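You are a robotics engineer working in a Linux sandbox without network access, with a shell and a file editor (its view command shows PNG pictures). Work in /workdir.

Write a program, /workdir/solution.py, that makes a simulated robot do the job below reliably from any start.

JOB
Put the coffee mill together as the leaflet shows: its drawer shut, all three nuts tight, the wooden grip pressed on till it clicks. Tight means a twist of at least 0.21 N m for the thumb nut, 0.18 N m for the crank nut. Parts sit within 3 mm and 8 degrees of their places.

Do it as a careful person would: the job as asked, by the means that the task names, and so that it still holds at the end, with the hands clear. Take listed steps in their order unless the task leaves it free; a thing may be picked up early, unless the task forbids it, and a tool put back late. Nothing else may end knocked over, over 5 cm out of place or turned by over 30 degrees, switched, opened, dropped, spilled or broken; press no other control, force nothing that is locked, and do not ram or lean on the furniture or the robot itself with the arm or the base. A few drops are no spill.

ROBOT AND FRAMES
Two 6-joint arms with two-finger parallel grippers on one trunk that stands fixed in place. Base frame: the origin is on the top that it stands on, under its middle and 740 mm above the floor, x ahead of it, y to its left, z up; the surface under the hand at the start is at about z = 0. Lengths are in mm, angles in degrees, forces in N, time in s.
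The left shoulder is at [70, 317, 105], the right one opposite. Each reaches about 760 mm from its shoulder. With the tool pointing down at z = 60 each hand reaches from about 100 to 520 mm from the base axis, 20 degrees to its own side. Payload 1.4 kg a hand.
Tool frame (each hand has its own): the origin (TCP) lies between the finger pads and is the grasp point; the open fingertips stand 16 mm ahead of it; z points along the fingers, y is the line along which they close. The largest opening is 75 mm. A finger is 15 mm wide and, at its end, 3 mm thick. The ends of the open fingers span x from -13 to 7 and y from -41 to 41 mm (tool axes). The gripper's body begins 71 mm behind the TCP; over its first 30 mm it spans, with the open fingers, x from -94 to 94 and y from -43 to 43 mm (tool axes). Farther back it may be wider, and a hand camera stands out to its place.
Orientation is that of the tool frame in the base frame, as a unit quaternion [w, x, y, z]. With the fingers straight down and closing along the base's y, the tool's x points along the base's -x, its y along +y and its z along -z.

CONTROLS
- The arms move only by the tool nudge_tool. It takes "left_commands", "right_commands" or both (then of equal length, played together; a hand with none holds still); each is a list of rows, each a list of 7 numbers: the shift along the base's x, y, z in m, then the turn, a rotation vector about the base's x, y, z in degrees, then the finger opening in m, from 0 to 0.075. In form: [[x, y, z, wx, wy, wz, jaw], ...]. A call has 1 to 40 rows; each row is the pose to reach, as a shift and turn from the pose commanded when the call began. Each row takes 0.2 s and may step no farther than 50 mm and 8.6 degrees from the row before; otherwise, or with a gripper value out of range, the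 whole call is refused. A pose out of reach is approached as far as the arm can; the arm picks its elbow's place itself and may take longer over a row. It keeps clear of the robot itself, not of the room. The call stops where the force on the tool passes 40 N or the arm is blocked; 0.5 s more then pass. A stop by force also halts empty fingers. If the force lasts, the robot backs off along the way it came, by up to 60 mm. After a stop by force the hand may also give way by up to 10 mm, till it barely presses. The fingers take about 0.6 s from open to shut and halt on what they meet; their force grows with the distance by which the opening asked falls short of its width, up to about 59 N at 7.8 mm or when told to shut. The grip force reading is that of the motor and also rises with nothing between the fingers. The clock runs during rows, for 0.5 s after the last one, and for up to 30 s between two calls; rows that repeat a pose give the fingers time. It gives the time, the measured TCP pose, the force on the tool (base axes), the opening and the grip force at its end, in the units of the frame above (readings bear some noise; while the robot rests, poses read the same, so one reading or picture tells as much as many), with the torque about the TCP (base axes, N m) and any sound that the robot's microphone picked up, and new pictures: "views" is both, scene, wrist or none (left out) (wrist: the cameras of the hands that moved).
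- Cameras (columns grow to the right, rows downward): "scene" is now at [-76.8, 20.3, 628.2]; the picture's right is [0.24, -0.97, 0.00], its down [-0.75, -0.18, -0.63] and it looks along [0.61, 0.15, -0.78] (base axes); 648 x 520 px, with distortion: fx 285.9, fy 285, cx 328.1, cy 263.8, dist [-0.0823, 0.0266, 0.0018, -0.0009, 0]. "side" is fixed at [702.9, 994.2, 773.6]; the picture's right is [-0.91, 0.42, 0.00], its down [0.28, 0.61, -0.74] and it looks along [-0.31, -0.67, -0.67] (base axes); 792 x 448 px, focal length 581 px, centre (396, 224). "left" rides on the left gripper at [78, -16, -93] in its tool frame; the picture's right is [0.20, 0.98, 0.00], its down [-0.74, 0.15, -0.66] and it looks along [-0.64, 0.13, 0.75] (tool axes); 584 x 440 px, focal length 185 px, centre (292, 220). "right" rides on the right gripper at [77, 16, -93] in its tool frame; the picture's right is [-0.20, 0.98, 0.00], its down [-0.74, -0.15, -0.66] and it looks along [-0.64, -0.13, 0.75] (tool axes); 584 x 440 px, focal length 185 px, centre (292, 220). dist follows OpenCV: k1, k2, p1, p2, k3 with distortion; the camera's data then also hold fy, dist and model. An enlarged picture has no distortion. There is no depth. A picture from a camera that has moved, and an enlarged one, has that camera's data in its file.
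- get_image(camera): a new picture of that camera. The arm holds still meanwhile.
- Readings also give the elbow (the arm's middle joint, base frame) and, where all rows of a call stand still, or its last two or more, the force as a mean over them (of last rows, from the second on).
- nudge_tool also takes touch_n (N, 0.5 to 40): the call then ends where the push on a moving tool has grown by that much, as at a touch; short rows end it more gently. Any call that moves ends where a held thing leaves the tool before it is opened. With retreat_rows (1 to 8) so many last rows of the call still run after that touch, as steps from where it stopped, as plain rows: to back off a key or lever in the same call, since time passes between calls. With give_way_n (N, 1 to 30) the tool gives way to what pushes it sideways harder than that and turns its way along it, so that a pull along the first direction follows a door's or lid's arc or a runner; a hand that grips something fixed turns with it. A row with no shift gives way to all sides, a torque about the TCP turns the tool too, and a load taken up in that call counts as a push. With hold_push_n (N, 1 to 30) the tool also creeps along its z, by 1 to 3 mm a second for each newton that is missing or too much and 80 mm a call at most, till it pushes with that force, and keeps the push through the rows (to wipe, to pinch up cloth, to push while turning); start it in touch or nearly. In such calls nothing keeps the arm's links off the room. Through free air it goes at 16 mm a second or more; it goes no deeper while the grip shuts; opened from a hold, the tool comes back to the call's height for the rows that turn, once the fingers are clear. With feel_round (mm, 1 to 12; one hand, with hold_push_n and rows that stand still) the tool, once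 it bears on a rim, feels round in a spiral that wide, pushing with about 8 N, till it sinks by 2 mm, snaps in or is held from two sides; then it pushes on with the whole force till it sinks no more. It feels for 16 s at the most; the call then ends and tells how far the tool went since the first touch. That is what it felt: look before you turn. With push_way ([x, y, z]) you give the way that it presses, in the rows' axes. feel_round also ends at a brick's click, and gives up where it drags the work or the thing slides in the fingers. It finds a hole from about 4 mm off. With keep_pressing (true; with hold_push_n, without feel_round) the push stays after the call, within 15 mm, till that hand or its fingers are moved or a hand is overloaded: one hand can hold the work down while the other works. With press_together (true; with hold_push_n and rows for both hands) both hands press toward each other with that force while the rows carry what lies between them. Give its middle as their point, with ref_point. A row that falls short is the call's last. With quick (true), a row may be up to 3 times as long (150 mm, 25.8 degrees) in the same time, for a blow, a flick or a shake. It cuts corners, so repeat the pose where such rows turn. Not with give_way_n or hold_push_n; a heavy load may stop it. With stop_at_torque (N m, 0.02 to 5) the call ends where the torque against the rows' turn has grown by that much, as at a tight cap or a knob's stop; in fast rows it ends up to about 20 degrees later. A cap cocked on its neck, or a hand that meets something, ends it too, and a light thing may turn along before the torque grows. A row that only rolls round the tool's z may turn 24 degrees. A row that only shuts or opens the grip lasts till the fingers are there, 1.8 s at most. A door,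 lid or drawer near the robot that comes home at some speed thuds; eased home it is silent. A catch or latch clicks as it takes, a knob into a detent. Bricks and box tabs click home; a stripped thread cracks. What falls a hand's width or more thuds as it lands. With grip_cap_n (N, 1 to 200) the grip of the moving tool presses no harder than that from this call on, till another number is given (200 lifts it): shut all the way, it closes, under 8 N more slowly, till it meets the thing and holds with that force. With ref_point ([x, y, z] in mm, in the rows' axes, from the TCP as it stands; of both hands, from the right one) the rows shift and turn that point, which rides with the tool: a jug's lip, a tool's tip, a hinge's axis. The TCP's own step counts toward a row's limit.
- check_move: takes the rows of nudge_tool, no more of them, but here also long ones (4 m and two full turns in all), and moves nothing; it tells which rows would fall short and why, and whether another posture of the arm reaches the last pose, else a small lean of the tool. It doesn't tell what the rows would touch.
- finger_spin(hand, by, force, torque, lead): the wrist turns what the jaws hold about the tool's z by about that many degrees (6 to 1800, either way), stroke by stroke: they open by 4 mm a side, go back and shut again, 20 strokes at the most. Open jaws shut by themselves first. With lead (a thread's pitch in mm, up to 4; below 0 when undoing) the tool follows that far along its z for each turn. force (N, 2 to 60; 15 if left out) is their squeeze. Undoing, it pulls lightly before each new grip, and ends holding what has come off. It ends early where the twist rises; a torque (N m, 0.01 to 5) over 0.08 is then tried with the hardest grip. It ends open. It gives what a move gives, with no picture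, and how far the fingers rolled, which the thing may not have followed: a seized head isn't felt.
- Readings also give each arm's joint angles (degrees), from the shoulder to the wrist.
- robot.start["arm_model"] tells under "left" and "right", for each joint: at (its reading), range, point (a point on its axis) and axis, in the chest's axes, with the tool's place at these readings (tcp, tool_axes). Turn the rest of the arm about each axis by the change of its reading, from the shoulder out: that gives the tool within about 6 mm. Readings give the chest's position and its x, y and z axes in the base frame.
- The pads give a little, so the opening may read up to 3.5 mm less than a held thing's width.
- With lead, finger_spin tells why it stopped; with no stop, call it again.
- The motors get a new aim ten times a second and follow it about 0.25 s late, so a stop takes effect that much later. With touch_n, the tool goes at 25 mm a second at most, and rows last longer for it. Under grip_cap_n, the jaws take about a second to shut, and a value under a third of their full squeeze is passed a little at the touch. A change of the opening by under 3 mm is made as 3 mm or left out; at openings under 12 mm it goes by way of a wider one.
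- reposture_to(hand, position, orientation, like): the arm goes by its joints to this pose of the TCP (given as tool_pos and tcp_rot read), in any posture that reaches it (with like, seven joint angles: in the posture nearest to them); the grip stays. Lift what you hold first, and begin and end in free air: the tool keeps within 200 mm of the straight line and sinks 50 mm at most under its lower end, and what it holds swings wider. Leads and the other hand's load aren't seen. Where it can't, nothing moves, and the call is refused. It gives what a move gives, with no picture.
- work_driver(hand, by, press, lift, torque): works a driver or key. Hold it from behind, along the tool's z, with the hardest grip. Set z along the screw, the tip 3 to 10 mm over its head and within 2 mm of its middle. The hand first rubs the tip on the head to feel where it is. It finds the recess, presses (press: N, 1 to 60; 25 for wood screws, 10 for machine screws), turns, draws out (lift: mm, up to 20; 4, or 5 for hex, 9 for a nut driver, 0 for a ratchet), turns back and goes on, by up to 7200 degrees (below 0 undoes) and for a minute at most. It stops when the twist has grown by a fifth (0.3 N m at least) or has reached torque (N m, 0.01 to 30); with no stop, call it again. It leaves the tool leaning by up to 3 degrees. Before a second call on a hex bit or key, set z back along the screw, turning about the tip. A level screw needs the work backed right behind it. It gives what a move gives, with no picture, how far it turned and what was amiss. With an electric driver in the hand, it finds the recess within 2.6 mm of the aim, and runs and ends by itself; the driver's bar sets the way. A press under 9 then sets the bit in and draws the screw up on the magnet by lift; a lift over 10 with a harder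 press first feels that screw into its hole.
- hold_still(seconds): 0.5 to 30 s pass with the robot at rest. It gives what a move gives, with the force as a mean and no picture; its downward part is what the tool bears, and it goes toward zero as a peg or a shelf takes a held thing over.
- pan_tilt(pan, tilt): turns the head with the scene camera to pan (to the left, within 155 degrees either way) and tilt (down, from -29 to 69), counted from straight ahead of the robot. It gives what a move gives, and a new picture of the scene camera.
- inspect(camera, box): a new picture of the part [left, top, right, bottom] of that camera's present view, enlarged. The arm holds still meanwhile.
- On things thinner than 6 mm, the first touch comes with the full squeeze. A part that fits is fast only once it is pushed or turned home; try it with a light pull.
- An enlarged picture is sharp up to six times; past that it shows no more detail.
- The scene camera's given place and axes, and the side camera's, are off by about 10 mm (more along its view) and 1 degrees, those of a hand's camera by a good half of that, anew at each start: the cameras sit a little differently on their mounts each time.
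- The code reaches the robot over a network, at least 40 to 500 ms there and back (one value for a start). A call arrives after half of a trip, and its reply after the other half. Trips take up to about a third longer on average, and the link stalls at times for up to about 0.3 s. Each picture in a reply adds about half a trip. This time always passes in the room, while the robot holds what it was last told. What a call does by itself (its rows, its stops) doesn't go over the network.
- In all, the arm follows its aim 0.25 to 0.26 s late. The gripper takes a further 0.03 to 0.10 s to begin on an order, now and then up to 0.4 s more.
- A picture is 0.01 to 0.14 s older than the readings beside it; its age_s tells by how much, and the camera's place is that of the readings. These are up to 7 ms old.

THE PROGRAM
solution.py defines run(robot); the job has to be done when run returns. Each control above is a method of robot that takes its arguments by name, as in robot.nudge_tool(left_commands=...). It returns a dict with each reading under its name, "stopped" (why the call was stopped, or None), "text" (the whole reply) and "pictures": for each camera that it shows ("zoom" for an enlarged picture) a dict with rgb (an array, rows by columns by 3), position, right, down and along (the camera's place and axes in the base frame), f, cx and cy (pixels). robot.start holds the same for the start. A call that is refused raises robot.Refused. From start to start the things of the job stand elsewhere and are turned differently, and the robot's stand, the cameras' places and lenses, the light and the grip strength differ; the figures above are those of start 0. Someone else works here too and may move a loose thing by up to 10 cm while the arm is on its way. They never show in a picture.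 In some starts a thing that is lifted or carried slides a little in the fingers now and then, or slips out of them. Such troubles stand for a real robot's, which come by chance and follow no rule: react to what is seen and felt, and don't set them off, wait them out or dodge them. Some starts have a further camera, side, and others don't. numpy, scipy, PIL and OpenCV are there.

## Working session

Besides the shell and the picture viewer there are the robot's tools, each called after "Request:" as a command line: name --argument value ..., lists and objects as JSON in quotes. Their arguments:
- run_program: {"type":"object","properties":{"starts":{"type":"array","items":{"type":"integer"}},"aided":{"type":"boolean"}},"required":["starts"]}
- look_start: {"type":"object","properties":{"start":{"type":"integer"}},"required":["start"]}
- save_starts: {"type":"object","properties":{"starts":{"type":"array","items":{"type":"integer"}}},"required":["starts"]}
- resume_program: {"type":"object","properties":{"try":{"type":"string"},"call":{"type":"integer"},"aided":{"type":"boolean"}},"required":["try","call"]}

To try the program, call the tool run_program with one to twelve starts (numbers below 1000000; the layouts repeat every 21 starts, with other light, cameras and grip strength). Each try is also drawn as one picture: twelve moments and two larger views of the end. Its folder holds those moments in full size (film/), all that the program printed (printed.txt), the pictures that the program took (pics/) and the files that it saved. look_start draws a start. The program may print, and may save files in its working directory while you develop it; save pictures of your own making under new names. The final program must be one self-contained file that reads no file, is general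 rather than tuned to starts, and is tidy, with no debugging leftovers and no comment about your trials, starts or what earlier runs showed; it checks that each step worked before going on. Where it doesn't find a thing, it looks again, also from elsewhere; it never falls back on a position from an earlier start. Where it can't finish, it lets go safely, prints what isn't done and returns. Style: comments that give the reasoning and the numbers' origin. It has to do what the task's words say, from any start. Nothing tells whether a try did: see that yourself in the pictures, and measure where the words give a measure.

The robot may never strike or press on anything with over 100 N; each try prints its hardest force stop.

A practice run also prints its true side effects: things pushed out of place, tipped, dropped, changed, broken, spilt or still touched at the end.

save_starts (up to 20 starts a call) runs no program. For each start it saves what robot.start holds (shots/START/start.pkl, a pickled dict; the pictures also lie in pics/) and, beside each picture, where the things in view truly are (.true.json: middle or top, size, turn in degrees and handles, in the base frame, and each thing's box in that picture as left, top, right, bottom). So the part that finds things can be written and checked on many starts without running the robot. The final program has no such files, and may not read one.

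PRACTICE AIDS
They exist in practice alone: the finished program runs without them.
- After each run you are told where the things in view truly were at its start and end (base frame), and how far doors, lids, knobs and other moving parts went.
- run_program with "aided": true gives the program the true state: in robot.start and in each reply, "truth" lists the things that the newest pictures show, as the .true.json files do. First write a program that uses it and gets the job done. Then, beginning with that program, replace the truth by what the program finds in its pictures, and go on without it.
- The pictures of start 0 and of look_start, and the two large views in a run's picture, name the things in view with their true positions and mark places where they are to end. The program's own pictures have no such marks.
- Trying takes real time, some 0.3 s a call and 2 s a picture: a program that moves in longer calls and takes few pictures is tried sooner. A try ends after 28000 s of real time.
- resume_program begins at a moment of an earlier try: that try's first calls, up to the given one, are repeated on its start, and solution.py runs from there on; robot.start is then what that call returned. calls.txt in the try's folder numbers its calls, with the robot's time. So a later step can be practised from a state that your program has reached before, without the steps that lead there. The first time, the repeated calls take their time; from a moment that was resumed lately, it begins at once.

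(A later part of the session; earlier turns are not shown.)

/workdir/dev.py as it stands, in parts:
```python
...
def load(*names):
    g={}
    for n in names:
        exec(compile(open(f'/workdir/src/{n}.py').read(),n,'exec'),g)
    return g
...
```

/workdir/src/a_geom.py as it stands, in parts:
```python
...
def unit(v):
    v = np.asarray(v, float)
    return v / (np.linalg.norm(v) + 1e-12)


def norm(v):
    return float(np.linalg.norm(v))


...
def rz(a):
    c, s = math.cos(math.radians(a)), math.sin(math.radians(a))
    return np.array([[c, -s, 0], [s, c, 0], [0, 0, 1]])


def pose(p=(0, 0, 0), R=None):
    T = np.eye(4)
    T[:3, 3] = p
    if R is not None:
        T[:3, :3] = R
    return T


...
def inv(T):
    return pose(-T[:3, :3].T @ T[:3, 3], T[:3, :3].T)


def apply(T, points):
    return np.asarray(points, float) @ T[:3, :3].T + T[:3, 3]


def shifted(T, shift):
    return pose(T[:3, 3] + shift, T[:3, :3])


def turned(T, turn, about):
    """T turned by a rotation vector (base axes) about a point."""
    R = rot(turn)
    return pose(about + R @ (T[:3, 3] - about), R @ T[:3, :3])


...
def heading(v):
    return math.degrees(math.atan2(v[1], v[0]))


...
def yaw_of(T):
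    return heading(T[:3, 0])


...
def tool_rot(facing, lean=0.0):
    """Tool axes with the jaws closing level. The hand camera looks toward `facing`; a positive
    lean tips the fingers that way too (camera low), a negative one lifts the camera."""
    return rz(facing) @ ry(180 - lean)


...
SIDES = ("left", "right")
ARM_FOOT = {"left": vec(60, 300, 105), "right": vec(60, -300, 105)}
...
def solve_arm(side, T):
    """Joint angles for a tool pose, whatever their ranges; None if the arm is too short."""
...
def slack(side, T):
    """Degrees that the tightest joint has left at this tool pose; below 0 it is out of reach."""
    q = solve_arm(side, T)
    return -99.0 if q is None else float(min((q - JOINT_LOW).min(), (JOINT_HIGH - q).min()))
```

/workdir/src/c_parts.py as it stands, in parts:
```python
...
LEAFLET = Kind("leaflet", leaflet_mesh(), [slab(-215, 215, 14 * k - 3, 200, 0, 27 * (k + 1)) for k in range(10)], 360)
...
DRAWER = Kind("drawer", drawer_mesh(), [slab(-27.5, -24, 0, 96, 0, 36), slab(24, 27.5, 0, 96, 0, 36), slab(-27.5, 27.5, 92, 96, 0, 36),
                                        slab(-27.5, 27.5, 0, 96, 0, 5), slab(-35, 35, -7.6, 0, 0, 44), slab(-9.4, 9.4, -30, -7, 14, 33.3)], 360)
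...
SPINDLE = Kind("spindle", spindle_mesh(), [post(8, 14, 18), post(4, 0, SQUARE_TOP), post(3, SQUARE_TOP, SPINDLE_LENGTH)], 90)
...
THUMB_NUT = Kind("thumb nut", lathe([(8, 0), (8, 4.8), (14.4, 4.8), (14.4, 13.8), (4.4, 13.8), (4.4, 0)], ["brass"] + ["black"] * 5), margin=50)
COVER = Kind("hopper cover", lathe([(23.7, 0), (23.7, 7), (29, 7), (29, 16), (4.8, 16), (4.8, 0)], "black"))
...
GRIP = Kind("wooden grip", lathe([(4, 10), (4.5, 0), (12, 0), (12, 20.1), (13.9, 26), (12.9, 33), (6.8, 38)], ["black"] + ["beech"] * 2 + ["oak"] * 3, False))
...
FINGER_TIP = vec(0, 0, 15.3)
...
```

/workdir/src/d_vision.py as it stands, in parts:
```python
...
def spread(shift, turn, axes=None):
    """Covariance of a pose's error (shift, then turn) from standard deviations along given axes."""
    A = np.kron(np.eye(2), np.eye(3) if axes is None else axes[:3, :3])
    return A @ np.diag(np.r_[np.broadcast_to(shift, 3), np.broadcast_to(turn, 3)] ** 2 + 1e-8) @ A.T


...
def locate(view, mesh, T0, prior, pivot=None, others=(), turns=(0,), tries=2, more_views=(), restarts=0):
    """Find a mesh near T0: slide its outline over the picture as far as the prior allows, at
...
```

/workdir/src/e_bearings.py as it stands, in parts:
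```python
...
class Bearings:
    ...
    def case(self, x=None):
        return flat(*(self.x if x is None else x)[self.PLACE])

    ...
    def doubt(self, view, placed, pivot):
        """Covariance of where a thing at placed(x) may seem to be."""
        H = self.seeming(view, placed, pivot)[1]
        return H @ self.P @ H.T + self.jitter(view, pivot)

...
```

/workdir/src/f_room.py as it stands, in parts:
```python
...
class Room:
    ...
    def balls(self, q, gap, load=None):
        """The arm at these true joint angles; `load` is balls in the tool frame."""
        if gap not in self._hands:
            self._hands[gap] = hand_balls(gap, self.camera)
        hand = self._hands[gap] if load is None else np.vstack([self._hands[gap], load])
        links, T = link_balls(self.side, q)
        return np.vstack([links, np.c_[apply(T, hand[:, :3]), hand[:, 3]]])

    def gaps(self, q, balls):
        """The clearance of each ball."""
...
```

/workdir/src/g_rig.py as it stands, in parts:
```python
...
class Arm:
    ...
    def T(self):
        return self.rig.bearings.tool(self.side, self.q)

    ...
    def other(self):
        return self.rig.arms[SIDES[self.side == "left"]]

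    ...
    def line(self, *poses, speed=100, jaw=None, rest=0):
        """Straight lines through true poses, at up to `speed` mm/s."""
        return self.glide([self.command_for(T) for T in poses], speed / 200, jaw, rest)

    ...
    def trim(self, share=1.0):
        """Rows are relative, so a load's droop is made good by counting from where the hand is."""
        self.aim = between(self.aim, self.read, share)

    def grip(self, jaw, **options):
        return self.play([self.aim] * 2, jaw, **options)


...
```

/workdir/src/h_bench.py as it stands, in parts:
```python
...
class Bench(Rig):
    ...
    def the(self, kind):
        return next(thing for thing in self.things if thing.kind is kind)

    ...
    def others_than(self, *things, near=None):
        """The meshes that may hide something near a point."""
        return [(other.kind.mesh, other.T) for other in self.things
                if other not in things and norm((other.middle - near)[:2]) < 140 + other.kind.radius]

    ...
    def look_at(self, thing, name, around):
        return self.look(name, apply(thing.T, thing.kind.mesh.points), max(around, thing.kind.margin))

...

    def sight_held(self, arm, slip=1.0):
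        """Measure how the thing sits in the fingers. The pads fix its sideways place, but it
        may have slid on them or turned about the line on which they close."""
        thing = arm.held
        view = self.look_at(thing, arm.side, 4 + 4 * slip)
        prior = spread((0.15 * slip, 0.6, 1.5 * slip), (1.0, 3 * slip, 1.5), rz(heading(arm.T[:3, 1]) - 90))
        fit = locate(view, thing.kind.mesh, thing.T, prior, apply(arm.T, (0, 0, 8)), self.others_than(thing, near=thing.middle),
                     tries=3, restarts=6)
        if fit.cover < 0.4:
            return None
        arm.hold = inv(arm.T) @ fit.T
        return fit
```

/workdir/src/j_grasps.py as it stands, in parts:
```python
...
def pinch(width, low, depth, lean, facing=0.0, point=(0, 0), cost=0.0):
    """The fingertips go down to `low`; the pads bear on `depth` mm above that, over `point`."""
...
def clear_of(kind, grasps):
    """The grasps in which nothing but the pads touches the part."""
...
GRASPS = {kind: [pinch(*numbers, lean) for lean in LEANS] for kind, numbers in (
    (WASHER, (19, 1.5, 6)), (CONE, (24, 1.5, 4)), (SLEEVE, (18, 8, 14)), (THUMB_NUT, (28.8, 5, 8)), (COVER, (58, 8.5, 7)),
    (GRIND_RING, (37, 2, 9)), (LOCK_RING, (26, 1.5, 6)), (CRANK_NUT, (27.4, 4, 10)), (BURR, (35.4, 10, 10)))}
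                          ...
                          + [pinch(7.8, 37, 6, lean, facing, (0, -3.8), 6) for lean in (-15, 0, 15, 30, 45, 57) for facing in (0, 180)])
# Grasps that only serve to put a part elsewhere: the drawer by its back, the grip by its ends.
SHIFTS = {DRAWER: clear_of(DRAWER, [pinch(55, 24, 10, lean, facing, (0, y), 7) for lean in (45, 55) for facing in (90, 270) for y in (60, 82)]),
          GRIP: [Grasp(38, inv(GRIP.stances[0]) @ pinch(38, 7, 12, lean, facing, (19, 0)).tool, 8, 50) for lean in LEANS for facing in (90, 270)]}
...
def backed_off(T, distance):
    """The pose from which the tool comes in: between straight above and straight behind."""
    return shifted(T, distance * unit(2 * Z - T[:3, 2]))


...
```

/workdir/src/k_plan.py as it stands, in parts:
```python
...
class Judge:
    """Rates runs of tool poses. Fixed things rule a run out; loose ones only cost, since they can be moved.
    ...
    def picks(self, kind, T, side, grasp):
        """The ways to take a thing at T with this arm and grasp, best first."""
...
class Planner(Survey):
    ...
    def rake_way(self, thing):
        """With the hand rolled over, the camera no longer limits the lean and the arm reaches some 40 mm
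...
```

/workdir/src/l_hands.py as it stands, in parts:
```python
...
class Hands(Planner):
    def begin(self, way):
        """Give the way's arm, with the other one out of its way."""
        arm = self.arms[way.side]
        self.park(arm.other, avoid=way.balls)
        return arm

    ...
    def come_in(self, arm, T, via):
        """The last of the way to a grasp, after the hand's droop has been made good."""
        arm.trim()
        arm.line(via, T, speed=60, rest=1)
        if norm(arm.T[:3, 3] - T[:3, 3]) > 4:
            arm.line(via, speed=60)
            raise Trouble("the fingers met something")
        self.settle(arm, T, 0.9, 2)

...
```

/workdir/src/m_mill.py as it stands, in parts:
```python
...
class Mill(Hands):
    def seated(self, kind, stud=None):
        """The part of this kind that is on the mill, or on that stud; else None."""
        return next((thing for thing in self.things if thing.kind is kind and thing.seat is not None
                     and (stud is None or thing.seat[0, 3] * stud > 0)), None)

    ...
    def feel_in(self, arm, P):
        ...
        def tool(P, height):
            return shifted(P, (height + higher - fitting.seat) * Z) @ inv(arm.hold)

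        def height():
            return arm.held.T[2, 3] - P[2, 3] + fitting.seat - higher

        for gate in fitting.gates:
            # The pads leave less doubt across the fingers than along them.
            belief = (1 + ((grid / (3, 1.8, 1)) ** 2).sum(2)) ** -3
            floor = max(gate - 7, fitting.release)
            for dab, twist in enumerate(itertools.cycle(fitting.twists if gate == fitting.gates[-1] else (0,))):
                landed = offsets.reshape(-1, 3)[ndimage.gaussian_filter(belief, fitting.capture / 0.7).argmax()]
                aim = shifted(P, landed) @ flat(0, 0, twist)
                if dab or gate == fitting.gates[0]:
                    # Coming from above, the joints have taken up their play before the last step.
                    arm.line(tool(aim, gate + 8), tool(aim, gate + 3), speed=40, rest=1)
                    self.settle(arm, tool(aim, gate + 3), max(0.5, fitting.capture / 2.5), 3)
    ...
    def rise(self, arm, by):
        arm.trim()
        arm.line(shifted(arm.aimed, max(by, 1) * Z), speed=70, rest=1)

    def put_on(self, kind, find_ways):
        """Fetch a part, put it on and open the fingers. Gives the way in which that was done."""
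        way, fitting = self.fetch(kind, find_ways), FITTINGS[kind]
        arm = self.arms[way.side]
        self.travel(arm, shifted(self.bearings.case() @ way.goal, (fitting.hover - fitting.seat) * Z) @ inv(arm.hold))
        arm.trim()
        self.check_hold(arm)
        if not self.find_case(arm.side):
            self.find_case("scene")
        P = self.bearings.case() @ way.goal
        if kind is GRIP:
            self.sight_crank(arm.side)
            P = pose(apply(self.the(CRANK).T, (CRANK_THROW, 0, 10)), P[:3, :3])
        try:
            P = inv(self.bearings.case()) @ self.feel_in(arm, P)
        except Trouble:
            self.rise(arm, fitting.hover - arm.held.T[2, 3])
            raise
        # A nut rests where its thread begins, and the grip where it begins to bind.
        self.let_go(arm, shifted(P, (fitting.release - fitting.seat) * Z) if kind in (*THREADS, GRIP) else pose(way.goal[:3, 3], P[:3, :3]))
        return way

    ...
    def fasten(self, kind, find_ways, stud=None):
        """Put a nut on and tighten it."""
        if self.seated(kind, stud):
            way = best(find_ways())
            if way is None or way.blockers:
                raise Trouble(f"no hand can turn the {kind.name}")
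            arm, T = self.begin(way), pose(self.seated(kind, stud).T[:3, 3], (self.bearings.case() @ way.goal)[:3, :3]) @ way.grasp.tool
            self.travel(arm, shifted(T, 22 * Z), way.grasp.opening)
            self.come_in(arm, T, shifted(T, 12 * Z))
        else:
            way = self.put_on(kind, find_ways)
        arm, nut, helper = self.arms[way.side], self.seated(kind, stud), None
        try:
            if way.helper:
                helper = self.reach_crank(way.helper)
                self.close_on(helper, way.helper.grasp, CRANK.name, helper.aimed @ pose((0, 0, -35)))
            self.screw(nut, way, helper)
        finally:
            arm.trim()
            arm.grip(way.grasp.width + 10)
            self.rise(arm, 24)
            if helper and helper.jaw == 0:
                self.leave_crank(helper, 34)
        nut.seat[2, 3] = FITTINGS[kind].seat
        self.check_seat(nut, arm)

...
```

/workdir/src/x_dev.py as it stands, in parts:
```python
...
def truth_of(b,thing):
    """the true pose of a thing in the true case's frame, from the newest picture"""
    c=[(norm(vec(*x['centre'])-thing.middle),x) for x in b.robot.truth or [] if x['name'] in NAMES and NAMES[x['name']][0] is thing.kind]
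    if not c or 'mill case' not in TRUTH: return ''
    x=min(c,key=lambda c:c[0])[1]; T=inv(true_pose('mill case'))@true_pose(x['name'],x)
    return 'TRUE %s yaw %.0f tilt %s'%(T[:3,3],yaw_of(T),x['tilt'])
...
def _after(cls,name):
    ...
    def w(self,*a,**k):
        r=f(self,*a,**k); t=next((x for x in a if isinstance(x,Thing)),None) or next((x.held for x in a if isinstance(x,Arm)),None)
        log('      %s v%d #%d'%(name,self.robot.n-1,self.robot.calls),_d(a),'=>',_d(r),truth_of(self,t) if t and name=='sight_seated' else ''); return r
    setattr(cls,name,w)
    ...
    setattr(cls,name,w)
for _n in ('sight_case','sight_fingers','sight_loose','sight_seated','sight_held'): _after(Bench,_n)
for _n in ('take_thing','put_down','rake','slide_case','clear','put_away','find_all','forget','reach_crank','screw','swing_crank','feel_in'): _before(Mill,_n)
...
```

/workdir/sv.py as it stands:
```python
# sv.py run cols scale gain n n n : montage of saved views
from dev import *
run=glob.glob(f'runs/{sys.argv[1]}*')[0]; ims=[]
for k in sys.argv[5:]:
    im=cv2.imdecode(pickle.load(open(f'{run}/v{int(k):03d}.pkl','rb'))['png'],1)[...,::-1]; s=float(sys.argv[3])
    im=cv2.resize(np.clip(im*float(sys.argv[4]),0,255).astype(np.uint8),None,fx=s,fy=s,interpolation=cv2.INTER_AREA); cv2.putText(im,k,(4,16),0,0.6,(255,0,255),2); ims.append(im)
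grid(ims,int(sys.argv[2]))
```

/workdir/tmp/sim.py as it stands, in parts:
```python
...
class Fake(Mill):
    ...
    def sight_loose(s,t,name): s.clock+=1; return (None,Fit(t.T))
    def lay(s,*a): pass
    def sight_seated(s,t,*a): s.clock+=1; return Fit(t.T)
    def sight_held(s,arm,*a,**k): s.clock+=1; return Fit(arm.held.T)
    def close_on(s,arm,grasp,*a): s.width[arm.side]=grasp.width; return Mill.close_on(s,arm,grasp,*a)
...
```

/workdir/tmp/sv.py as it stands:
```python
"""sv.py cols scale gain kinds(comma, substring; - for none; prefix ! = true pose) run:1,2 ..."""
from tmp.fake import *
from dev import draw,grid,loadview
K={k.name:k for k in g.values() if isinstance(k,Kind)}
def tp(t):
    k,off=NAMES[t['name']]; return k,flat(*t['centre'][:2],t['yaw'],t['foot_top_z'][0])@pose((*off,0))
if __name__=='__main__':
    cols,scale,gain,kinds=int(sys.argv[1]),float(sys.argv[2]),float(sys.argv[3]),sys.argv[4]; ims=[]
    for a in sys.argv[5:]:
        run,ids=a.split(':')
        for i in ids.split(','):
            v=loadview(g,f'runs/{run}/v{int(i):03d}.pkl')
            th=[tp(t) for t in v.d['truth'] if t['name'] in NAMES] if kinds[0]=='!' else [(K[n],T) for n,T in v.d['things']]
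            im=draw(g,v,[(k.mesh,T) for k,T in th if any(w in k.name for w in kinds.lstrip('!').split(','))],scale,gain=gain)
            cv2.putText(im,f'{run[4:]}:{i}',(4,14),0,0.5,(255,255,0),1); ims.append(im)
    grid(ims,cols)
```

```bash
cd /workdir && for k in 3 15; do grep -B3 -m1 TROUBLE tmp/sim$k.txt | cut -c1-200; done; cat > tmp/t.py <<'EOF'
from tmp.why import *
for k in (2,5):
    b=Fake(k); d=b.the(DRAWER); print(k,[(inv(d.T)@pose(f))[:2,3].round() for f in ARM_FOOT.values()])
    G=GRASPS[DRAWER]+SHIFTS[DRAWER]; why(b,d,G)
    # what would reach?
    c=[]
    for name,w,low,dep,pts,faces in (('box',55,24,10,[(0,y) for y in (14,34,60,82)],(90,270)),('plate',7.8,37,6,[(x,-3.8) for x in (-22,0,22)],(0,180)),('plateW',70,30,10,[(0,-3.8)],(90,270)),('knob',18.5,19,8,[(0,-24)],(90,270)),('wall',3.4,27,8,[(x,y) for x in (-25.8,25.8) for y in (20,50,80)],(90,270)),('back',3.4,27,8,[(0,94.3)],(0,180))):
        for p in pts:
            for f in faces:
                for lean in (35,45,52,57): c+= [((name,p,f,lean),x) for x in clear_of(DRAWER,[pinch(w,low,dep,lean,f,p)])]
    J=Judge(b,[d])
    for side in SIDES: print(side,[(n,round(w[0].score)) for n,x in c for w in [J.picks(DRAWER,d.T,side,x)] if w])
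EOF
./py tmp/t.py
```

```text
      PUT DOWN thumb nut [215. -25.]
      take thumb nut (right lean 41 sc 20 ) [215. -25.]
      screw (right lean 41 sc 36 110)
   TROUBLE a pose is out of reach ['fasten_thumb_nut', 'fasten', 'rise', 'line', 'command_for']
      PUT DOWN thumb nut [290. -75.]
      take thumb nut (left lean 41 sc 20 ) [290. -75.]
      screw (left lean 41 sc 27 60)
   TROUBLE a pose is out of reach ['fasten_thumb_nut', 'fasten', 'rise', 'line', 'command_for']
2 [array([-435., -476.]), array([ 113., -720.])]
   left [(-299.0, 0, 'slack'), (-299.0, 1, 'slack'), (-299.0, 2, 'slack')]
   right [(-299.0, 0, 'slack'), (-299.0, 1, 'slack'), (-299.0, 2, 'slack')]
left [(('plate', (-22, -3.8), 0, 57), 12), (('plateW', (0, -3.8), 90, 57), 8), (('knob', (0, -24), 90, 52), 7), (('wall', (-25.8, 50), 90, 57), 4)]
right []
5 [array([428., 552.]), array([-154.,  697.])]
   left [(np.float64(-37.8), 53, 'ball 166/169', 14), (-199.07524483573974, 52, 'slack'), (-299.0, 0, 'slack')]
   right [(np.float64(-26.4), 32, 'ball 168/169', 14), (np.float64(-29.3), 33, 'ball 168/169', 14), (np.float64(-30.1), 48, 'ball 168/169', 14)]
left [(('back', (0, 94.3), 180, 57), 10)]
right []
```

```bash
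cd /workdir && cat > tmp/e1.py <<'EOF'
from tmp.ed import *
sub('j_grasps','''# Grasps that only serve to put a part elsewhere: the drawer by its back, the grip by its ends.
SHIFTS = {DRAWER: clear_of(DRAWER, [pinch(55, 24, 10, lean, facing, (0, y), 7) for lean in (45, 55) for facing in (90, 270) for y in (60, 82)]),''',
'''# Grasps that only serve to put a part elsewhere: the drawer by whichever end is in reach, the grip by its ends.
SHIFTS = {DRAWER: clear_of(DRAWER, [pinch(55, 24, 10, lean, facing, (0, y), 7) for lean in (45, 55) for facing in (90, 270) for y in (60, 82)]
                           + [pinch(width, low, 7, lean, facing + turn, point, 12) for lean in (45, 55) for turn in (0, 180) for width, low, facing, point in (
                               (7.8, 34, 0, (-22, -3.8)), (7.8, 34, 0, (22, -3.8)), (3.4, 26, 0, (0, 94.3)), (18.5, 19, 90, (0, -24)))]),''')
sub('m_mill','''            arm.grip(way.grasp.width + 10)
            self.rise(arm, 24)
''','''            arm.grip(way.grasp.width + 10)
            arm.line(middle(), speed=200)
            self.rise(arm, 24)
''')
sub('m_mill','''        """Put a nut on and tighten it."""
''','''        """Put a nut on and tighten it."""
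        def middle():
            return pose(self.seated(kind, stud).T[:3, 3], (self.bearings.case() @ way.goal)[:3, :3]) @ way.grasp.tool

''')
sub('m_mill','''arm, T = self.begin(way), pose(self.seated(kind, stud).T[:3, 3], (self.bearings.case() @ way.goal)[:3, :3]) @ way.grasp.tool''','arm, T = self.begin(way), middle()')
sub('m_mill','''        arm.trim()
        arm.line(shifted(arm.aimed, max(by, 1) * Z), speed=70, rest=1)''','''        arm.trim()
        while by > 5 and slack(arm.side, shifted(arm.aimed, by * Z)) < -3:
            by -= 3
        arm.line(shifted(arm.aimed, max(by, 1) * Z), speed=70, rest=1)''')
EOF
./py tmp/e1.py; ./simall 2 5 3 15; cat > tmp/t.py <<'EOF'
from tmp.fake import *
for i in (101,102,103,104,105):
    d=pickle.load(open('runs/031_start13/v%03d.pkl'%i,'rb')); T=[T for n,T in d['things'] if n=='spindle'][0]; C=[T for n,T in d['things'] if n=='mill case'][0]
    print(i,'est mid',apply(T,(0,0,70.5)),'axis deg',np.degrees(T[:2,2]),'case',apply(C,(0,-8,0)),round(yaw_of(C),1),'facing',round(heading(-d['T']['left'][:3,0])),[(x['name'][-7:],x['centre'],x['size'],x['tilt'],x['yaw']) for x in d['truth'] if x['name'] in('steel spindle','mill case')])
EOF
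./py tmp/t.py; ./py tmp/sv.py 3 0.9 1.3 'spindle' 031_start13:102,103,104
```

```text
2 FAILED put the hopper cover on the hopper cover is out of reach sim 703 cpu 15 {'PUT DOWN': 3, 'SLIDE': 1, 'TROUBLE': 6}
3 OK sim 1010 cpu 17 {'PUT DOWN': 3}
5 FAILED tighten the second thumb nut the thumb nut is out of reach sim 554 cpu 13 {'PUT DOWN': 3, 'SLIDE': 1, 'TROUBLE': 6}
15 OK sim 1074 cpu 19 {'PUT DOWN': 2, 'RAKE': 1, 'SLIDE': 1}
101 est mid [257.28 189.99  80.5 ] axis deg [0. 0.] case [351.88 289.07   0.  ] -135.0 facing -49 [('ll case', [348.0, 288.0, 55.0], [156.0, 144.0, 109.0], 0, -135.0), ('spindle', [253.0, 190.0, 81.0], [16.0, 16.0, 141.0], 0, -139.0)]
102 est mid [251.41 192.6  116.28] axis deg [ 1.79 -1.06] case [351.88 289.07   0.  ] -135.0 facing -45 [('ll case', [348.0, 288.0, 55.0], [156.0, 144.0, 109.0], 0, -135.0), ('spindle', [248.0, 193.0, 116.0], [16.0, 16.0, 141.0], 5, -135.0)]
103 est mid [357.58 284.06 184.36] axis deg [ 0.05 -0.12] case [351.88 289.07   0.  ] -135.0 facing -44 [('ll case', [348.0, 288.0, 55.0], [156.0, 144.0, 109.0], 0, -135.0), ('spindle', [353.0, 284.0, 185.0], [16.0, 16.0, 141.0], 3, -134.0)]
104 est mid [357.57 284.1  184.26] axis deg [-0.18  0.06] case [351.88 289.07   0.  ] -135.0 facing -44 [('ll case', [348.0, 288.0, 55.0], [156.0, 144.0, 109.0], 0, -135.0), ('spindle', [353.0, 284.0, 185.0], [16.0, 16.0, 141.0], 3, -134.0)]
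105 est mid [357.35 283.27 135.5 ] axis deg [0. 0.] case [351.7  288.93   0.  ] -135.1 facing -44 [('ll case', [348.0, 288.0, 55.0], [156.0, 144.0, 109.0], 0, -135.0), ('spindle', [354.0, 283.0, 136.0], [16.0, 16.0, 141.0], 0, -134.0)]
```

View /workdir/tmp/a.png

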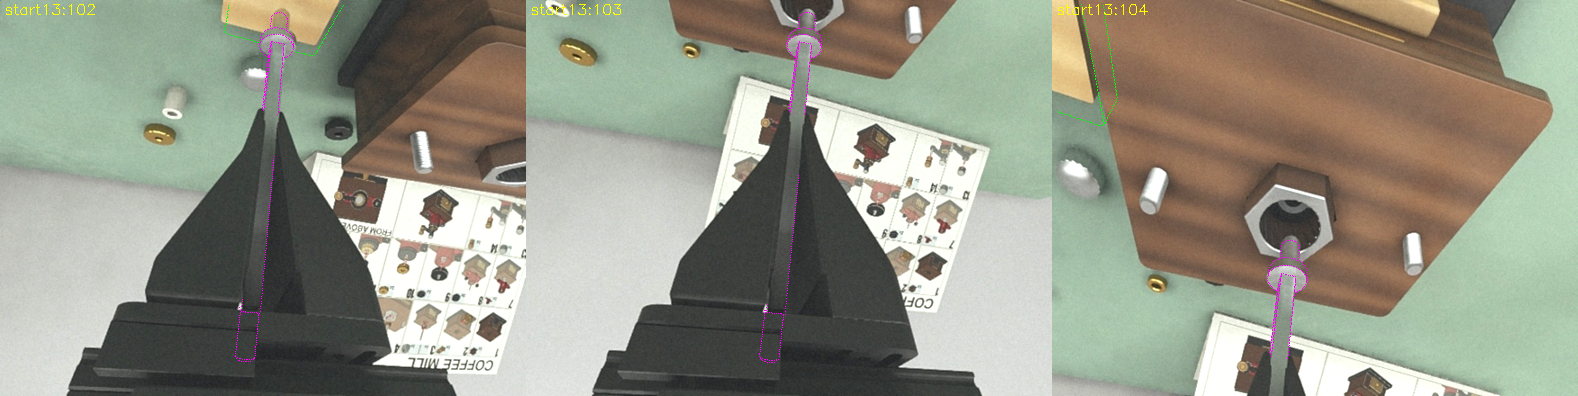

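```bash
cd /workdir && cat > tmp/e1.py <<'EOF'
from tmp.ed import *
sub('h_bench','def sight_held(self, arm, slip=1.0):','def sight_held(self, arm, slip=1.0, tilt=3.0):')
sub('h_bench','(1.0, 3 * slip, 1.5), rz(','(1.0, tilt * slip, 1.5), rz(')
open('/workdir/src/h_bench.py','a').write('''
    def sight_tilt(self, arm):
        """A hand's own camera hardly tells whether a thin rod tilts toward it, so another one is asked."""
        thing, pivot, closing = arm.held, apply(arm.T, (0, 0, 8)), arm.T[:3, 1]
        for name in ("scene", arm.other.side):
            view = self.look_at(thing, name, 12)
            prior = self.bearings.doubt(view, thing.placed, pivot) + spread(1.0, (0.3, 3, 0.3), rz(heading(closing) - 90))
            fit = locate(view, thing.kind.mesh, thing.T, prior, pivot, self.others_than(thing, near=thing.middle), tries=4, restarts=4)
            if fit.cover > 0.5 and closing @ fit.covariance[3:, 3:] @ closing < 1:
                arm.hold = inv(arm.T) @ turned(thing.T, closing * (fit.step[3:] @ closing), pivot)
                self.sight_held(arm, tilt=0.3)
                return fit
        return None
''')
sub('m_mill','''        P = self.bearings.case() @ way.goal
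        if kind is GRIP:''','''        P = self.bearings.case() @ way.goal
        if kind is SPINDLE:
            self.sight_tilt(arm)
        if kind is GRIP:''')
sub('m_mill','''            belief = (1 + ((grid / (3, 1.8, 1)) ** 2).sum(2)) ** -3''','''            belief = (1 + ((grid / (4.5 if kind is SPINDLE else 3, 1.8, 1)) ** 2).sum(2)) ** -3''')
sub('x_dev',"'sight_seated','sight_held')","'sight_seated','sight_held','sight_tilt')")
sub('x_dev',"truth_of(self,t) if t and name=='sight_seated' else ''","truth_of(self,t) if t and name in('sight_seated','sight_tilt') else ''")
s=open('/workdir/tmp/sim.py').read().replace("    def lay(s,*a): pass\n","    def lay(s,*a): pass\n    def sight_tilt(s,*a): pass\n"); open('/workdir/tmp/sim.py','w').write(s)
EOF
./py tmp/e1.py; ./mk; cat > tmp/t.py <<'EOF'
from tmp.why import *
b=Fake(5); t=min([t for t in b.things if t.kind is THUMB_NUT],key=lambda t:t.T[1,3]); print(t.middle,apply(inv(b.the(LEAFLET).T),t.middle)); why(b,t)
b=Fake(2); t=b.the(COVER); print(t.middle,apply(inv(b.the(LEAFLET).T),t.middle)); why(b,t); print(b.rake_way(t))
J=Judge(b,[t]); corners = np.array([(x, y, FINGER_TIP[2]) for x in (-5.5, 5.4) for y in (-2.9, 2.9)])
for side in SIDES:
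  res=[]
  for roll,lean in itertools.product((-65,65,-80,80),range(40,70,3)):
    hole=apply(t.T,(0,0,16)); radius=4.8; outward = unit((hole - ARM_FOOT[side]) * (1, 1, 0)); R = tool_rot(heading(outward), lean) @ rz(roll); corner = min(corners @ R.T, key=lambda point: point[2])
    tool = pose(hole + max(9 - radius, -radius / 3) * outward - 0.4 * radius * Z - corner, R); q=solve_arm(side,tool)
    if q is not None: gp=J.rooms[side].gaps(q,J.rooms[side].balls(q,0)); res.append((roll,lean,round(slack(side,tool)),round(slack(side,backed_off(tool,30))),round(gp.min()),int(gp.argmin())))
  print(side,norm((hole - ARM_FOOT[side])[:2]),res)
EOF
./py tmp/t.py
```

```text
[ 417.  -200.     6.9] [179.39 -16.85   6.9 ]
   left [(np.float64(0.5), 7, 'ball 72/169', -75), (np.float64(-0.4), 6, 'ball 79/169', -75), (np.float64(-2.3), 6, 'ball 168/169', -90)]
   right [(np.float64(-0.4), 6, 'ball 79/169', -75), (np.float64(-1.5), 5, 'ball 79/169', -75), (np.float64(-3.2), 4, 'ball 126/169', -75)]
[733. -40.   8.] [-202.08  -76.94    8.  ]
   left [(-299.0, 0, 'slack'), (-299.0, 0, 'slack'), (-299.0, 0, 'slack')]
   right [(-299.0, 0, 'slack'), (-299.0, 0, 'slack'), (-299.0, 0, 'slack')]
None
left 754.0086206403744 [(-65, 67, -1, 12, 14, 156), (65, 67, -1, 12, -1, 168), (-80, 67, 8, 18, 8, 156), (80, 67, 8, 18, -5, 8)]
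right 721.4769573589998 [(-65, 58, 12, 17, -30, 168), (-65, 61, 20, 25, -30, 168), (-65, 64, 27, 32, -30, 168), (-65, 67, 32, 37, -30, 168), (65, 58, 12, 17, -48, 4), (65, 61, 20, 25, -42, 4), (65, 64, 27, 32, -39, 4), (65, 67, 32, 37, -38, 4), (-80, 55, 9, 14, -21, 168), (-80, 58, 19, 23, -21, 168), (-80, 61, 26, 30, -26, 168), (-80, 64, 31, 35, -32, 168), (-80, 67, 35, 36, -37, 168), (80, 55, 9, 14, -50, 4), (80, 58, 19, 23, -44, 4), (80, 61, 26, 30, -41, 4), (80, 64, 31, 35, -39, 4), (80, 67, 35, 36, -38, 4)]
```

Request:
run_program --starts '[13,38,31,29,30,28]' --aided true

```text
start 13: the program ran to its end; ended at 1611 s after 902 calls; force stops 0; side effects: none; picture: runs/032_start13/film.png
truly, at the start (base frame, mm): mill case middle [348.0, 288.0, 55.0], turned -135.0 degrees; grounds drawer middle [540.0, 315.0, 22.0], turned -132.0 degrees; outer burr middle [339.0, 437.0, 11.0], turned -32.0 degrees; steel spindle middle [253.0, 190.0, 81.0], turned -139.0 degrees; thrust washer middle [408.0, 84.0, 4.0], turned -47.0 degrees; cone burr middle [442.0, 199.0, 11.0], turned 55.0 degrees; spindle sleeve middle [296.0, 40.0, 14.0], turned -130.0 degrees; red hopper middle [562.0, 491.0, 29.0], turned 4.0 degrees; hopper cover middle [232.0, 568.0, 8.0], turned 107.0 degrees; notched grind ring middle [340.0, -47.0, 6.0], turned 134.0 degrees; lock ring middle [131.0, 128.0, 4.0], turned 63.0 degrees; crank arm middle [217.0, 332.0, 14.0], turned -108.0 degrees; thumb nut middle [139.0, -9.0, 8.0], turned -131.0 degrees; thumb nut middle [419.0, 154.0, 8.0], turned 62.0 degrees; crank nut middle [306.0, 131.0, 10.0], turned -130.0 degrees; wooden crank grip middle [145.0, 230.0, 13.0], turned -35.0 degrees
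truly, at the end (base frame, mm): mill case middle [351.0, 287.0, 55.0], turned -134.0 degrees; grounds drawer middle [341.0, 297.0, 36.0], turned -134.0 degrees; outer burr middle [357.0, 281.0, 92.0], turned -74.0 degrees; steel spindle middle [357.0, 280.0, 136.0], turned -159.0 degrees; thrust washer middle [357.0, 280.0, 89.0], turned -27.0 degrees; cone burr middle [357.0, 280.0, 104.0], turned -27.0 degrees; spindle sleeve middle [356.0, 279.0, 129.0], turned -106.0 degrees; red hopper middle [357.0, 280.0, 118.0], turned 46.0 degrees; hopper cover middle [357.0, 280.0, 150.0], turned 28.0 degrees; notched grind ring middle [358.0, 279.0, 164.0], turned 161.0 degrees; lock ring middle [358.0, 279.0, 174.0], turned 63.0 degrees; crank arm middle [376.0, 250.0, 191.0], turned -57.0 degrees; thumb nut middle [399.0, 324.0, 102.0], turned -48.0 degrees; thumb nut middle [315.0, 238.0, 102.0], turned 7.0 degrees; crank nut middle [358.0, 278.0, 202.0], turned -10.0 degrees; wooden crank grip middle [144.0, 227.0, 13.0], turned -103.0 degrees
Trouble: the crank arm isn't where it was
Trouble: the drawer isn't home
Trouble: the grind ring isn't where it was
Trouble: the grind ring isn't where it was
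Trouble: the crank nut doesn't go on
Trouble: the crank nut doesn't go on
Trouble: the crank nut doesn't get tight
Trouble: the crank nut doesn't get tight
Trouble: the arm couldn't follow
Trouble: the arm couldn't follow
Trouble: the arm couldn't follow
Trouble: the arm couldn't follow
Trouble: the arm couldn't follow
Trouble: the arm couldn't follow
FAILED the arm couldn't follow

start 38: the program ran to its end; ended at 323 s after 261 calls; force stops 0; side effects: none; picture: runs/032_start38/film.png
truly, at the start (base frame, mm): mill case middle [383.0, 112.0, 55.0], turned -135.0 degrees; grounds drawer middle [315.0, 375.0, 22.0], turned -156.0 degrees; outer burr middle [663.0, 298.0, 11.0], turned 171.0 degrees; steel spindle middle [303.0, -44.0, 81.0], turned -147.0 degrees; thrust washer middle [222.0, 139.0, 4.0], turned -20.0 degrees; cone burr middle [329.0, -118.0, 11.0], turned 124.0 degrees; spindle sleeve middle [133.0, -2.0, 14.0], turned -58.0 degrees; red hopper middle [493.0, 212.0, 29.0], turned -34.0 degrees; hopper cover middle [529.0, 486.0, 8.0], turned -70.0 degrees; notched grind ring middle [345.0, 244.0, 6.0], turned 58.0 degrees; lock ring middle [410.0, -266.0, 4.0], turned 63.0 degrees; crank arm middle [590.0, 292.0, 14.0], turned 137.0 degrees; thumb nut middle [203.0, -48.0, 8.0], turned 152.0 degrees; thumb nut middle [214.0, 236.0, 8.0], turned -146.0 degrees; crank nut middle [495.0, -58.0, 10.0], turned -68.0 degrees; wooden crank grip middle [395.0, -55.0, 13.0], turned -148.0 degrees
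truly, at the end (base frame, mm): mill case middle [392.0, 104.0, 55.0], turned -135.0 degrees; grounds drawer middle [382.0, 115.0, 36.0], turned -136.0 degrees; outer burr middle [397.0, 98.0, 92.0], turned 166.0 degrees; steel spindle middle [397.0, 98.0, 136.0], turned -136.0 degrees; thrust washer middle [222.0, 139.0, 4.0], turned -20.0 degrees; cone burr middle [329.0, -118.0, 11.0], turned 124.0 degrees; spindle sleeve middle [133.0, -2.0, 14.0], turned -58.0 degrees; red hopper middle [493.0, 212.0, 29.0], turned -34.0 degrees; hopper cover middle [529.0, 486.0, 8.0], turned -70.0 degrees; notched grind ring middle [345.0, 244.0, 6.0], turned 58.0 degrees; lock ring middle [410.0, -266.0, 4.0], turned 63.0 degrees; crank arm middle [590.0, 292.0, 14.0], turned 137.0 degrees; thumb nut middle [203.0, -48.0, 8.0], turned 152.0 degrees; thumb nut middle [214.0, 236.0, 8.0], turned -146.0 degrees; crank nut middle [495.0, -58.0, 10.0], turned -68.0 degrees; wooden crank grip middle [396.0, -58.0, 13.0], turned -80.0 degrees
Trouble: the drawer isn't home
Trouble: the drawer isn't home
Trouble: the fingers met something
Trouble: the fingers met something
Trouble: the fingers met something
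Trouble: the fingers met something
Trouble: the fingers met something
Trouble: the fingers met something
Trouble: the fingers met something
FAILED the fingers met something

start 31: the program ran to its end; ended at 328 s after 221 calls; force stops 1, the hardest at 40 N; side effects: none; picture: runs/032_start31/film.png
truly, at the start (base frame, mm): mill case middle [331.0, 238.0, 55.0], turned -151.0 degrees; grounds drawer middle [452.0, 366.0, 22.0], turned -120.0 degrees; outer burr middle [374.0, 457.0, 11.0], turned -118.0 degrees; steel spindle middle [327.0, 37.0, 81.0], turned -131.0 degrees; thrust washer middle [34.0, 183.0, 4.0], turned 69.0 degrees; cone burr middle [249.0, 115.0, 11.0], turned 30.0 degrees; spindle sleeve middle [194.0, 55.0, 14.0], turned 26.0 degrees; red hopper middle [567.0, 468.0, 29.0], turned -128.0 degrees; hopper cover middle [630.0, 394.0, 8.0], turned -103.0 degrees; notched grind ring middle [289.0, -111.0, 6.0], turned -103.0 degrees; lock ring middle [238.0, -34.0, 4.0], turned -98.0 degrees; crank arm middle [458.0, 521.0, 14.0], turned 48.0 degrees; thumb nut middle [214.0, 158.0, 8.0], turned -53.0 degrees; thumb nut middle [100.0, -46.0, 8.0], turned 7.0 degrees; crank nut middle [132.0, 24.0, 10.0], turned 110.0 degrees; wooden crank grip middle [216.0, 318.0, 13.0], turned -49.0 degrees
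truly, at the end (base frame, mm): mill case middle [360.0, 213.0, 55.0], turned -137.0 degrees; grounds drawer middle [333.0, 242.0, 36.0], turned -138.0 degrees; outer burr middle [365.0, 207.0, 92.0], turned -138.0 degrees; steel spindle middle [365.0, 206.0, 136.0], turned -138.0 degrees; thrust washer middle [34.0, 183.0, 4.0], turned 69.0 degrees; cone burr middle [249.0, 115.0, 11.0], turned 30.0 degrees; spindle sleeve middle [194.0, 55.0, 14.0], turned 26.0 degrees; red hopper middle [567.0, 468.0, 29.0], turned -128.0 degrees; hopper cover middle [630.0, 394.0, 8.0], turned -103.0 degrees; notched grind ring middle [289.0, -111.0, 6.0], turned -103.0 degrees; lock ring middle [238.0, -34.0, 4.0], turned -98.0 degrees; crank arm middle [458.0, 521.0, 14.0], turned 48.0 degrees; thumb nut middle [214.0, 158.0, 8.0], turned -53.0 degrees; thumb nut middle [100.0, -46.0, 8.0], turned 7.0 degrees; crank nut middle [132.0, 24.0, 10.0], turned 110.0 degrees; wooden crank grip middle [214.0, 317.0, 13.0], turned -117.0 degrees
Trouble: stopped in row 3 (left hand): the force on the tool passed its limit at 40 N (the readings are from after the stop); the commanded pose is now the measured one
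Trouble: the arm couldn't follow
Trouble: the arm couldn't follow
Trouble: the arm couldn't follow
Trouble: the arm couldn't follow
Trouble: the arm couldn't follow
Trouble: the arm couldn't follow
FAILED the arm couldn't follow

start 29: the program ran to its end; ended at 622 s after 387 calls; force stops 0; side effects: none; picture: runs/032_start29/film.png
truly, at the start (base frame, mm): mill case middle [365.0, 121.0, 55.0], turned 21.0 degrees; grounds drawer middle [501.0, 230.0, 22.0], turned -141.0 degrees; outer burr middle [488.0, 360.0, 11.0], turned -44.0 degrees; steel spindle middle [332.0, -49.0, 81.0], turned -135.0 degrees; thrust washer middle [335.0, 314.0, 4.0], turned -102.0 degrees; cone burr middle [197.0, 152.0, 11.0], turned -93.0 degrees; spindle sleeve middle [239.0, 182.0, 14.0], turned 39.0 degrees; red hopper middle [592.0, 80.0, 29.0], turned -118.0 degrees; hopper cover middle [270.0, 344.0, 8.0], turned 142.0 degrees; notched grind ring middle [251.0, -89.0, 6.0], turned 0.0 degrees; lock ring middle [183.0, -191.0, 4.0], turned 46.0 degrees; crank arm middle [447.0, 437.0, 14.0], turned -83.0 degrees; thumb nut middle [353.0, -132.0, 8.0], turned 39.0 degrees; thumb nut middle [414.0, -90.0, 8.0], turned 34.0 degrees; crank nut middle [117.0, 15.0, 10.0], turned 167.0 degrees; wooden crank grip middle [508.0, -10.0, 13.0], turned 90.0 degrees
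truly, at the end (base frame, mm): mill case middle [371.0, 123.0, 55.0], turned 68.0 degrees; grounds drawer middle [385.0, 116.0, 36.0], turned 68.0 degrees; outer burr middle [363.0, 126.0, 92.0], turned -114.0 degrees; steel spindle middle [363.0, 125.0, 136.0], turned -110.0 degrees; thrust washer middle [363.0, 125.0, 89.0], turned -140.0 degrees; cone burr middle [139.0, 208.0, 11.0], turned -90.0 degrees; spindle sleeve middle [239.0, 182.0, 14.0], turned 39.0 degrees; red hopper middle [592.0, 80.0, 29.0], turned -118.0 degrees; hopper cover middle [270.0, 344.0, 8.0], turned 142.0 degrees; notched grind ring middle [251.0, -89.0, 6.0], turned 0.0 degrees; lock ring middle [183.0, -191.0, 4.0], turned 46.0 degrees; crank arm middle [447.0, 437.0, 14.0], turned -83.0 degrees; thumb nut middle [353.0, -132.0, 8.0], turned 39.0 degrees; thumb nut middle [414.0, -90.0, 8.0], turned 34.0 degrees; crank nut middle [117.0, 15.0, 10.0], turned 167.0 degrees; wooden crank grip middle [508.0, -10.0, 13.0], turned 90.0 degrees
Trouble: the drawer isn't home
Trouble: the fingers met something
Trouble: the cone burr isn't where it was
Trouble: the cone burr isn't where it was
Trouble: the cone burr isn't where it was
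Trouble: the cone burr isn't where it was
Trouble: the cone burr isn't where it was
Trouble: the cone burr isn't where it was
FAILED the cone burr isn't where it was

start 30: the program ran to its end; ended at 139 s after 104 calls; force stops 0; side effects: none; picture: runs/032_start30/film.png
truly, at the start (base frame, mm): mill case middle [344.0, 211.0, 55.0], turned -92.0 degrees; grounds drawer middle [435.0, 556.0, 22.0], turned 119.0 degrees; outer burr middle [286.0, 517.0, 11.0], turned 43.0 degrees; steel spindle middle [323.0, 60.0, 81.0], turned -59.0 degrees; thrust washer middle [384.0, -198.0, 4.0], turned -103.0 degrees; cone burr middle [180.0, 214.0, 11.0], turned 69.0 degrees; spindle sleeve middle [521.0, -182.0, 14.0], turned 24.0 degrees; red hopper middle [374.0, 386.0, 29.0], turned -91.0 degrees; hopper cover middle [477.0, 213.0, 8.0], turned 173.0 degrees; notched grind ring middle [247.0, -57.0, 6.0], turned 13.0 degrees; lock ring middle [149.0, -15.0, 4.0], turned -77.0 degrees; crank arm middle [199.0, 408.0, 14.0], turned 151.0 degrees; thumb nut middle [406.0, -118.0, 8.0], turned -20.0 degrees; thumb nut middle [209.0, 37.0, 8.0], turned 120.0 degrees; crank nut middle [184.0, 114.0, 10.0], turned 58.0 degrees; wooden crank grip middle [492.0, 83.0, 13.0], turned 141.0 degrees
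truly, at the end (base frame, mm): mill case middle [344.0, 211.0, 55.0], turned -92.0 degrees; grounds drawer middle [435.0, 556.0, 22.0], turned 119.0 degrees; outer burr middle [286.0, 517.0, 11.0], turned 43.0 degrees; steel spindle middle [323.0, 60.0, 81.0], turned -59.0 degrees; thrust washer middle [384.0, -198.0, 4.0], turned -103.0 degrees; cone burr middle [180.0, 214.0, 11.0], turned 69.0 degrees; spindle sleeve middle [521.0, -182.0, 14.0], turned 24.0 degrees; red hopper middle [374.0, 386.0, 29.0], turned -91.0 degrees; hopper cover middle [477.0, 213.0, 8.0], turned 173.0 degrees; notched grind ring middle [247.0, -57.0, 6.0], turned 13.0 degrees; lock ring middle [149.0, -15.0, 4.0], turned -77.0 degrees; crank arm middle [199.0, 408.0, 14.0], turned 151.0 degrees; thumb nut middle [406.0, -118.0, 8.0], turned -20.0 degrees; thumb nut middle [209.0, 37.0, 8.0], turned 120.0 degrees; crank nut middle [184.0, 114.0, 10.0], turned 58.0 degrees; wooden crank grip middle [492.0, 83.0, 13.0], turned 141.0 degrees
Trouble: the arm couldn't follow
Trouble: the arm couldn't follow
Trouble: the arm couldn't follow
Trouble: the arm couldn't follow
Trouble: the arm couldn't follow
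Trouble: the arm couldn't follow
FAILED the arm couldn't follow

start 28: the program ran to its end; ended at 993 s after 520 calls; force stops 0; side effects: none; picture: runs/032_start28/film.png
truly, at the start (base frame, mm): mill case middle [395.0, 175.0, 55.0], turned -140.0 degrees; grounds drawer middle [643.0, 490.0, 22.0], turned 24.0 degrees; outer burr middle [370.0, 315.0, 11.0], turned -133.0 degrees; steel spindle middle [317.0, 53.0, 81.0], turned -150.0 degrees; thrust washer middle [271.0, 246.0, 4.0], turned -33.0 degrees; cone burr middle [506.0, 77.0, 11.0], turned -84.0 degrees; spindle sleeve middle [202.0, 64.0, 14.0], turned -77.0 degrees; red hopper middle [537.0, 348.0, 29.0], turned -162.0 degrees; hopper cover middle [375.0, 437.0, 8.0], turned -72.0 degrees; notched grind ring middle [165.0, -76.0, 6.0], turned -120.0 degrees; lock ring middle [297.0, -57.0, 4.0], turned -68.0 degrees; crank arm middle [194.0, 274.0, 14.0], turned 57.0 degrees; thumb nut middle [429.0, -144.0, 8.0], turned 15.0 degrees; thumb nut middle [276.0, 357.0, 8.0], turned 168.0 degrees; crank nut middle [181.0, 142.0, 10.0], turned -148.0 degrees; wooden crank grip middle [442.0, 54.0, 13.0], turned 138.0 degrees
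truly, at the end (base frame, mm): mill case middle [369.0, 172.0, 55.0], turned -116.0 degrees; grounds drawer middle [356.0, 179.0, 36.0], turned -116.0 degrees; outer burr middle [376.0, 169.0, 92.0], turned -118.0 degrees; steel spindle middle [376.0, 169.0, 136.0], turned -116.0 degrees; thrust washer middle [376.0, 169.0, 89.0], turned -41.0 degrees; cone burr middle [376.0, 169.0, 104.0], turned -125.0 degrees; spindle sleeve middle [376.0, 169.0, 129.0], turned -43.0 degrees; red hopper middle [377.0, 168.0, 118.0], turned -116.0 degrees; hopper cover middle [375.0, 437.0, 8.0], turned -72.0 degrees; notched grind ring middle [165.0, -76.0, 6.0], turned -120.0 degrees; lock ring middle [297.0, -57.0, 4.0], turned -68.0 degrees; crank arm middle [194.0, 274.0, 14.0], turned 57.0 degrees; thumb nut middle [402.0, 222.0, 102.0], turned -46.0 degrees; thumb nut middle [276.0, 357.0, 8.0], turned 168.0 degrees; crank nut middle [181.0, 142.0, 10.0], turned -148.0 degrees; wooden crank grip middle [417.0, -35.0, 13.0], turned 42.0 degrees
Trouble: stopped in row 3 (left hand): the held thing left the tool; the commanded pose is now the measured one
Trouble: stopped in row 3 (left hand): the held thing left the tool; the commanded pose is now the measured one
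Trouble: stopped in row 3 (left hand): the held thing left the tool; the commanded pose is now the measured one
Trouble: stopped in row 3 (left hand): the held thing left the tool; the commanded pose is now the measured one
Trouble: the fingers met something
Trouble: stopped in row 15 (left hand): the held thing left the tool; the commanded pose is now the measured one
Trouble: stopped in row 11 (left hand): the held thing left the tool; the commanded pose is now the measured one
Trouble: stopped in row 11 (left hand): the held thing left the tool; the commanded pose is now the measured one
Trouble: stopped in row 11 (left hand): the held thing left the tool; the commanded pose is now the measured one
Trouble: stopped in row 11 (left hand): the held thing left the tool; the commanded pose is now the measured one
Trouble: stopped in row 11 (left hand): the held thing left the tool; the commanded pose is now the measured one
FAILED stopped in row 11 (left hand): the held thing left the tool; the commanded pose is now the measured one
```

```bash
cd /workdir; for s in 30 31 13; do echo == $s; grep -m2 -B1 "TROUBLE.*couldn't follow" runs/032_start$s/log.txt | cut -c1-330|head -3; n=$(grep -m1 "TROUBLE.*couldn't follow" runs/032_start$s/log.txt | sed 's/.*#\([0-9]*\).*/\1/'); grep "^#$n " runs/032_start$s/replies.txt | cut -c1-700; grep -B8 -m1 "TROUBLE.*couldn't follow" runs/032_start$s/log.txt | grep " > " | tail -1; done
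```

```text
== 30
   !! #73 108s nudge_tool None ['right hand out of reach, approached as far as the arm can: row 20 (row 20: the arm would meet the other arm; short by 20.0 mm and 1.0 degrees)', "right joints allow a turn about the tool's z of: [120.0, -120.0]"]
  TROUBLE #73 108s the arm couldn't follow ['insert_drawer', 'fetch', 'w', 'clear', 'shift', 'w', 'take_thing', 'approach', 'travel', 'follow', 'glide', 'play']
--
#73 107.9 [139] nudge_tool [23] ['right hand out of reach, approached as far as the arm can: row 20 (row 20: the arm would meet the other arm; short by 20.0 mm and 1.0 degrees)', "right joints allow a turn about the tool's z of: [120.0, -120.0]"] ('right', [169.6, 166.1, 104.9], [1.1, 0.8, 0.0], 39.9, 0.0)
  > take_thing #71 98s cpu 16 cone burr way(right lean 28 w24 score 20 extra  blk [])
== 31
   !! #190 296s nudge_tool None ["left hand out of reach, approached as far as the arm can: row 24 (row 24: the arm would meet the robot's body; short by 14.0 mm and 4.0 degrees)", "left joints allow a turn about the tool's z of: [0.0, -90.0]", 'stops so far: 1, the hardest at 40 N']
  TROUBLE #190 296s the arm couldn't follow ['fit', 'put_on', 'fetch', 'shift', 'w', 'take_thing', 'approach', 'travel', 'follow', 'glide', 'play']
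--
#190 296.2 [362] nudge_tool [28] ["left hand out of reach, approached as far as the arm can: row 24 (row 24: the arm would meet the robot's body; short by 14.0 mm and 4.0 degrees)", "left joints allow a turn about the tool's z of: [0.0, -90.0]", 'stops so far: 1, the hardest at 40 N'] ('left', [91.5, 186.0, 72.9], [0.6, -1.4, 1.5], 35.0, 0.1)
  > take_thing #189 288s cpu 34 thrust washer way(left lean 20 w19 score 15 extra  blk [])
== 13
   !! #871 1578s nudge_tool None ['right hand out of reach, approached as far as the arm can: row 19 (row 19: the arm would meet the other arm; short by 21.0 mm and 2.0 degrees)', "right joints allow a turn about the tool's z of: [100.0, 0.0]"]
  TROUBLE #871 1578s the arm couldn't follow ['fit_grip', 'put_on', 'fetch', 'shift', 'w', 'take_thing', 'approach', 'travel', 'follow', 'glide', 'play']
--
#871 1577.8 [3413] nudge_tool [22] ['right hand out of reach, approached as far as the arm can: row 19 (row 19: the arm would meet the other arm; short by 21.0 mm and 2.0 degrees)', "right joints allow a turn about the tool's z of: [100.0, 0.0]"] ('right', [191.5, 192.3, 75.2], [-1.7, -4.8, -0.8], 49.9, 0.1)
  > take_thing #869 1568s cpu 78 wooden grip way(right lean 86 w38 score 11 extra  blk [])
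```

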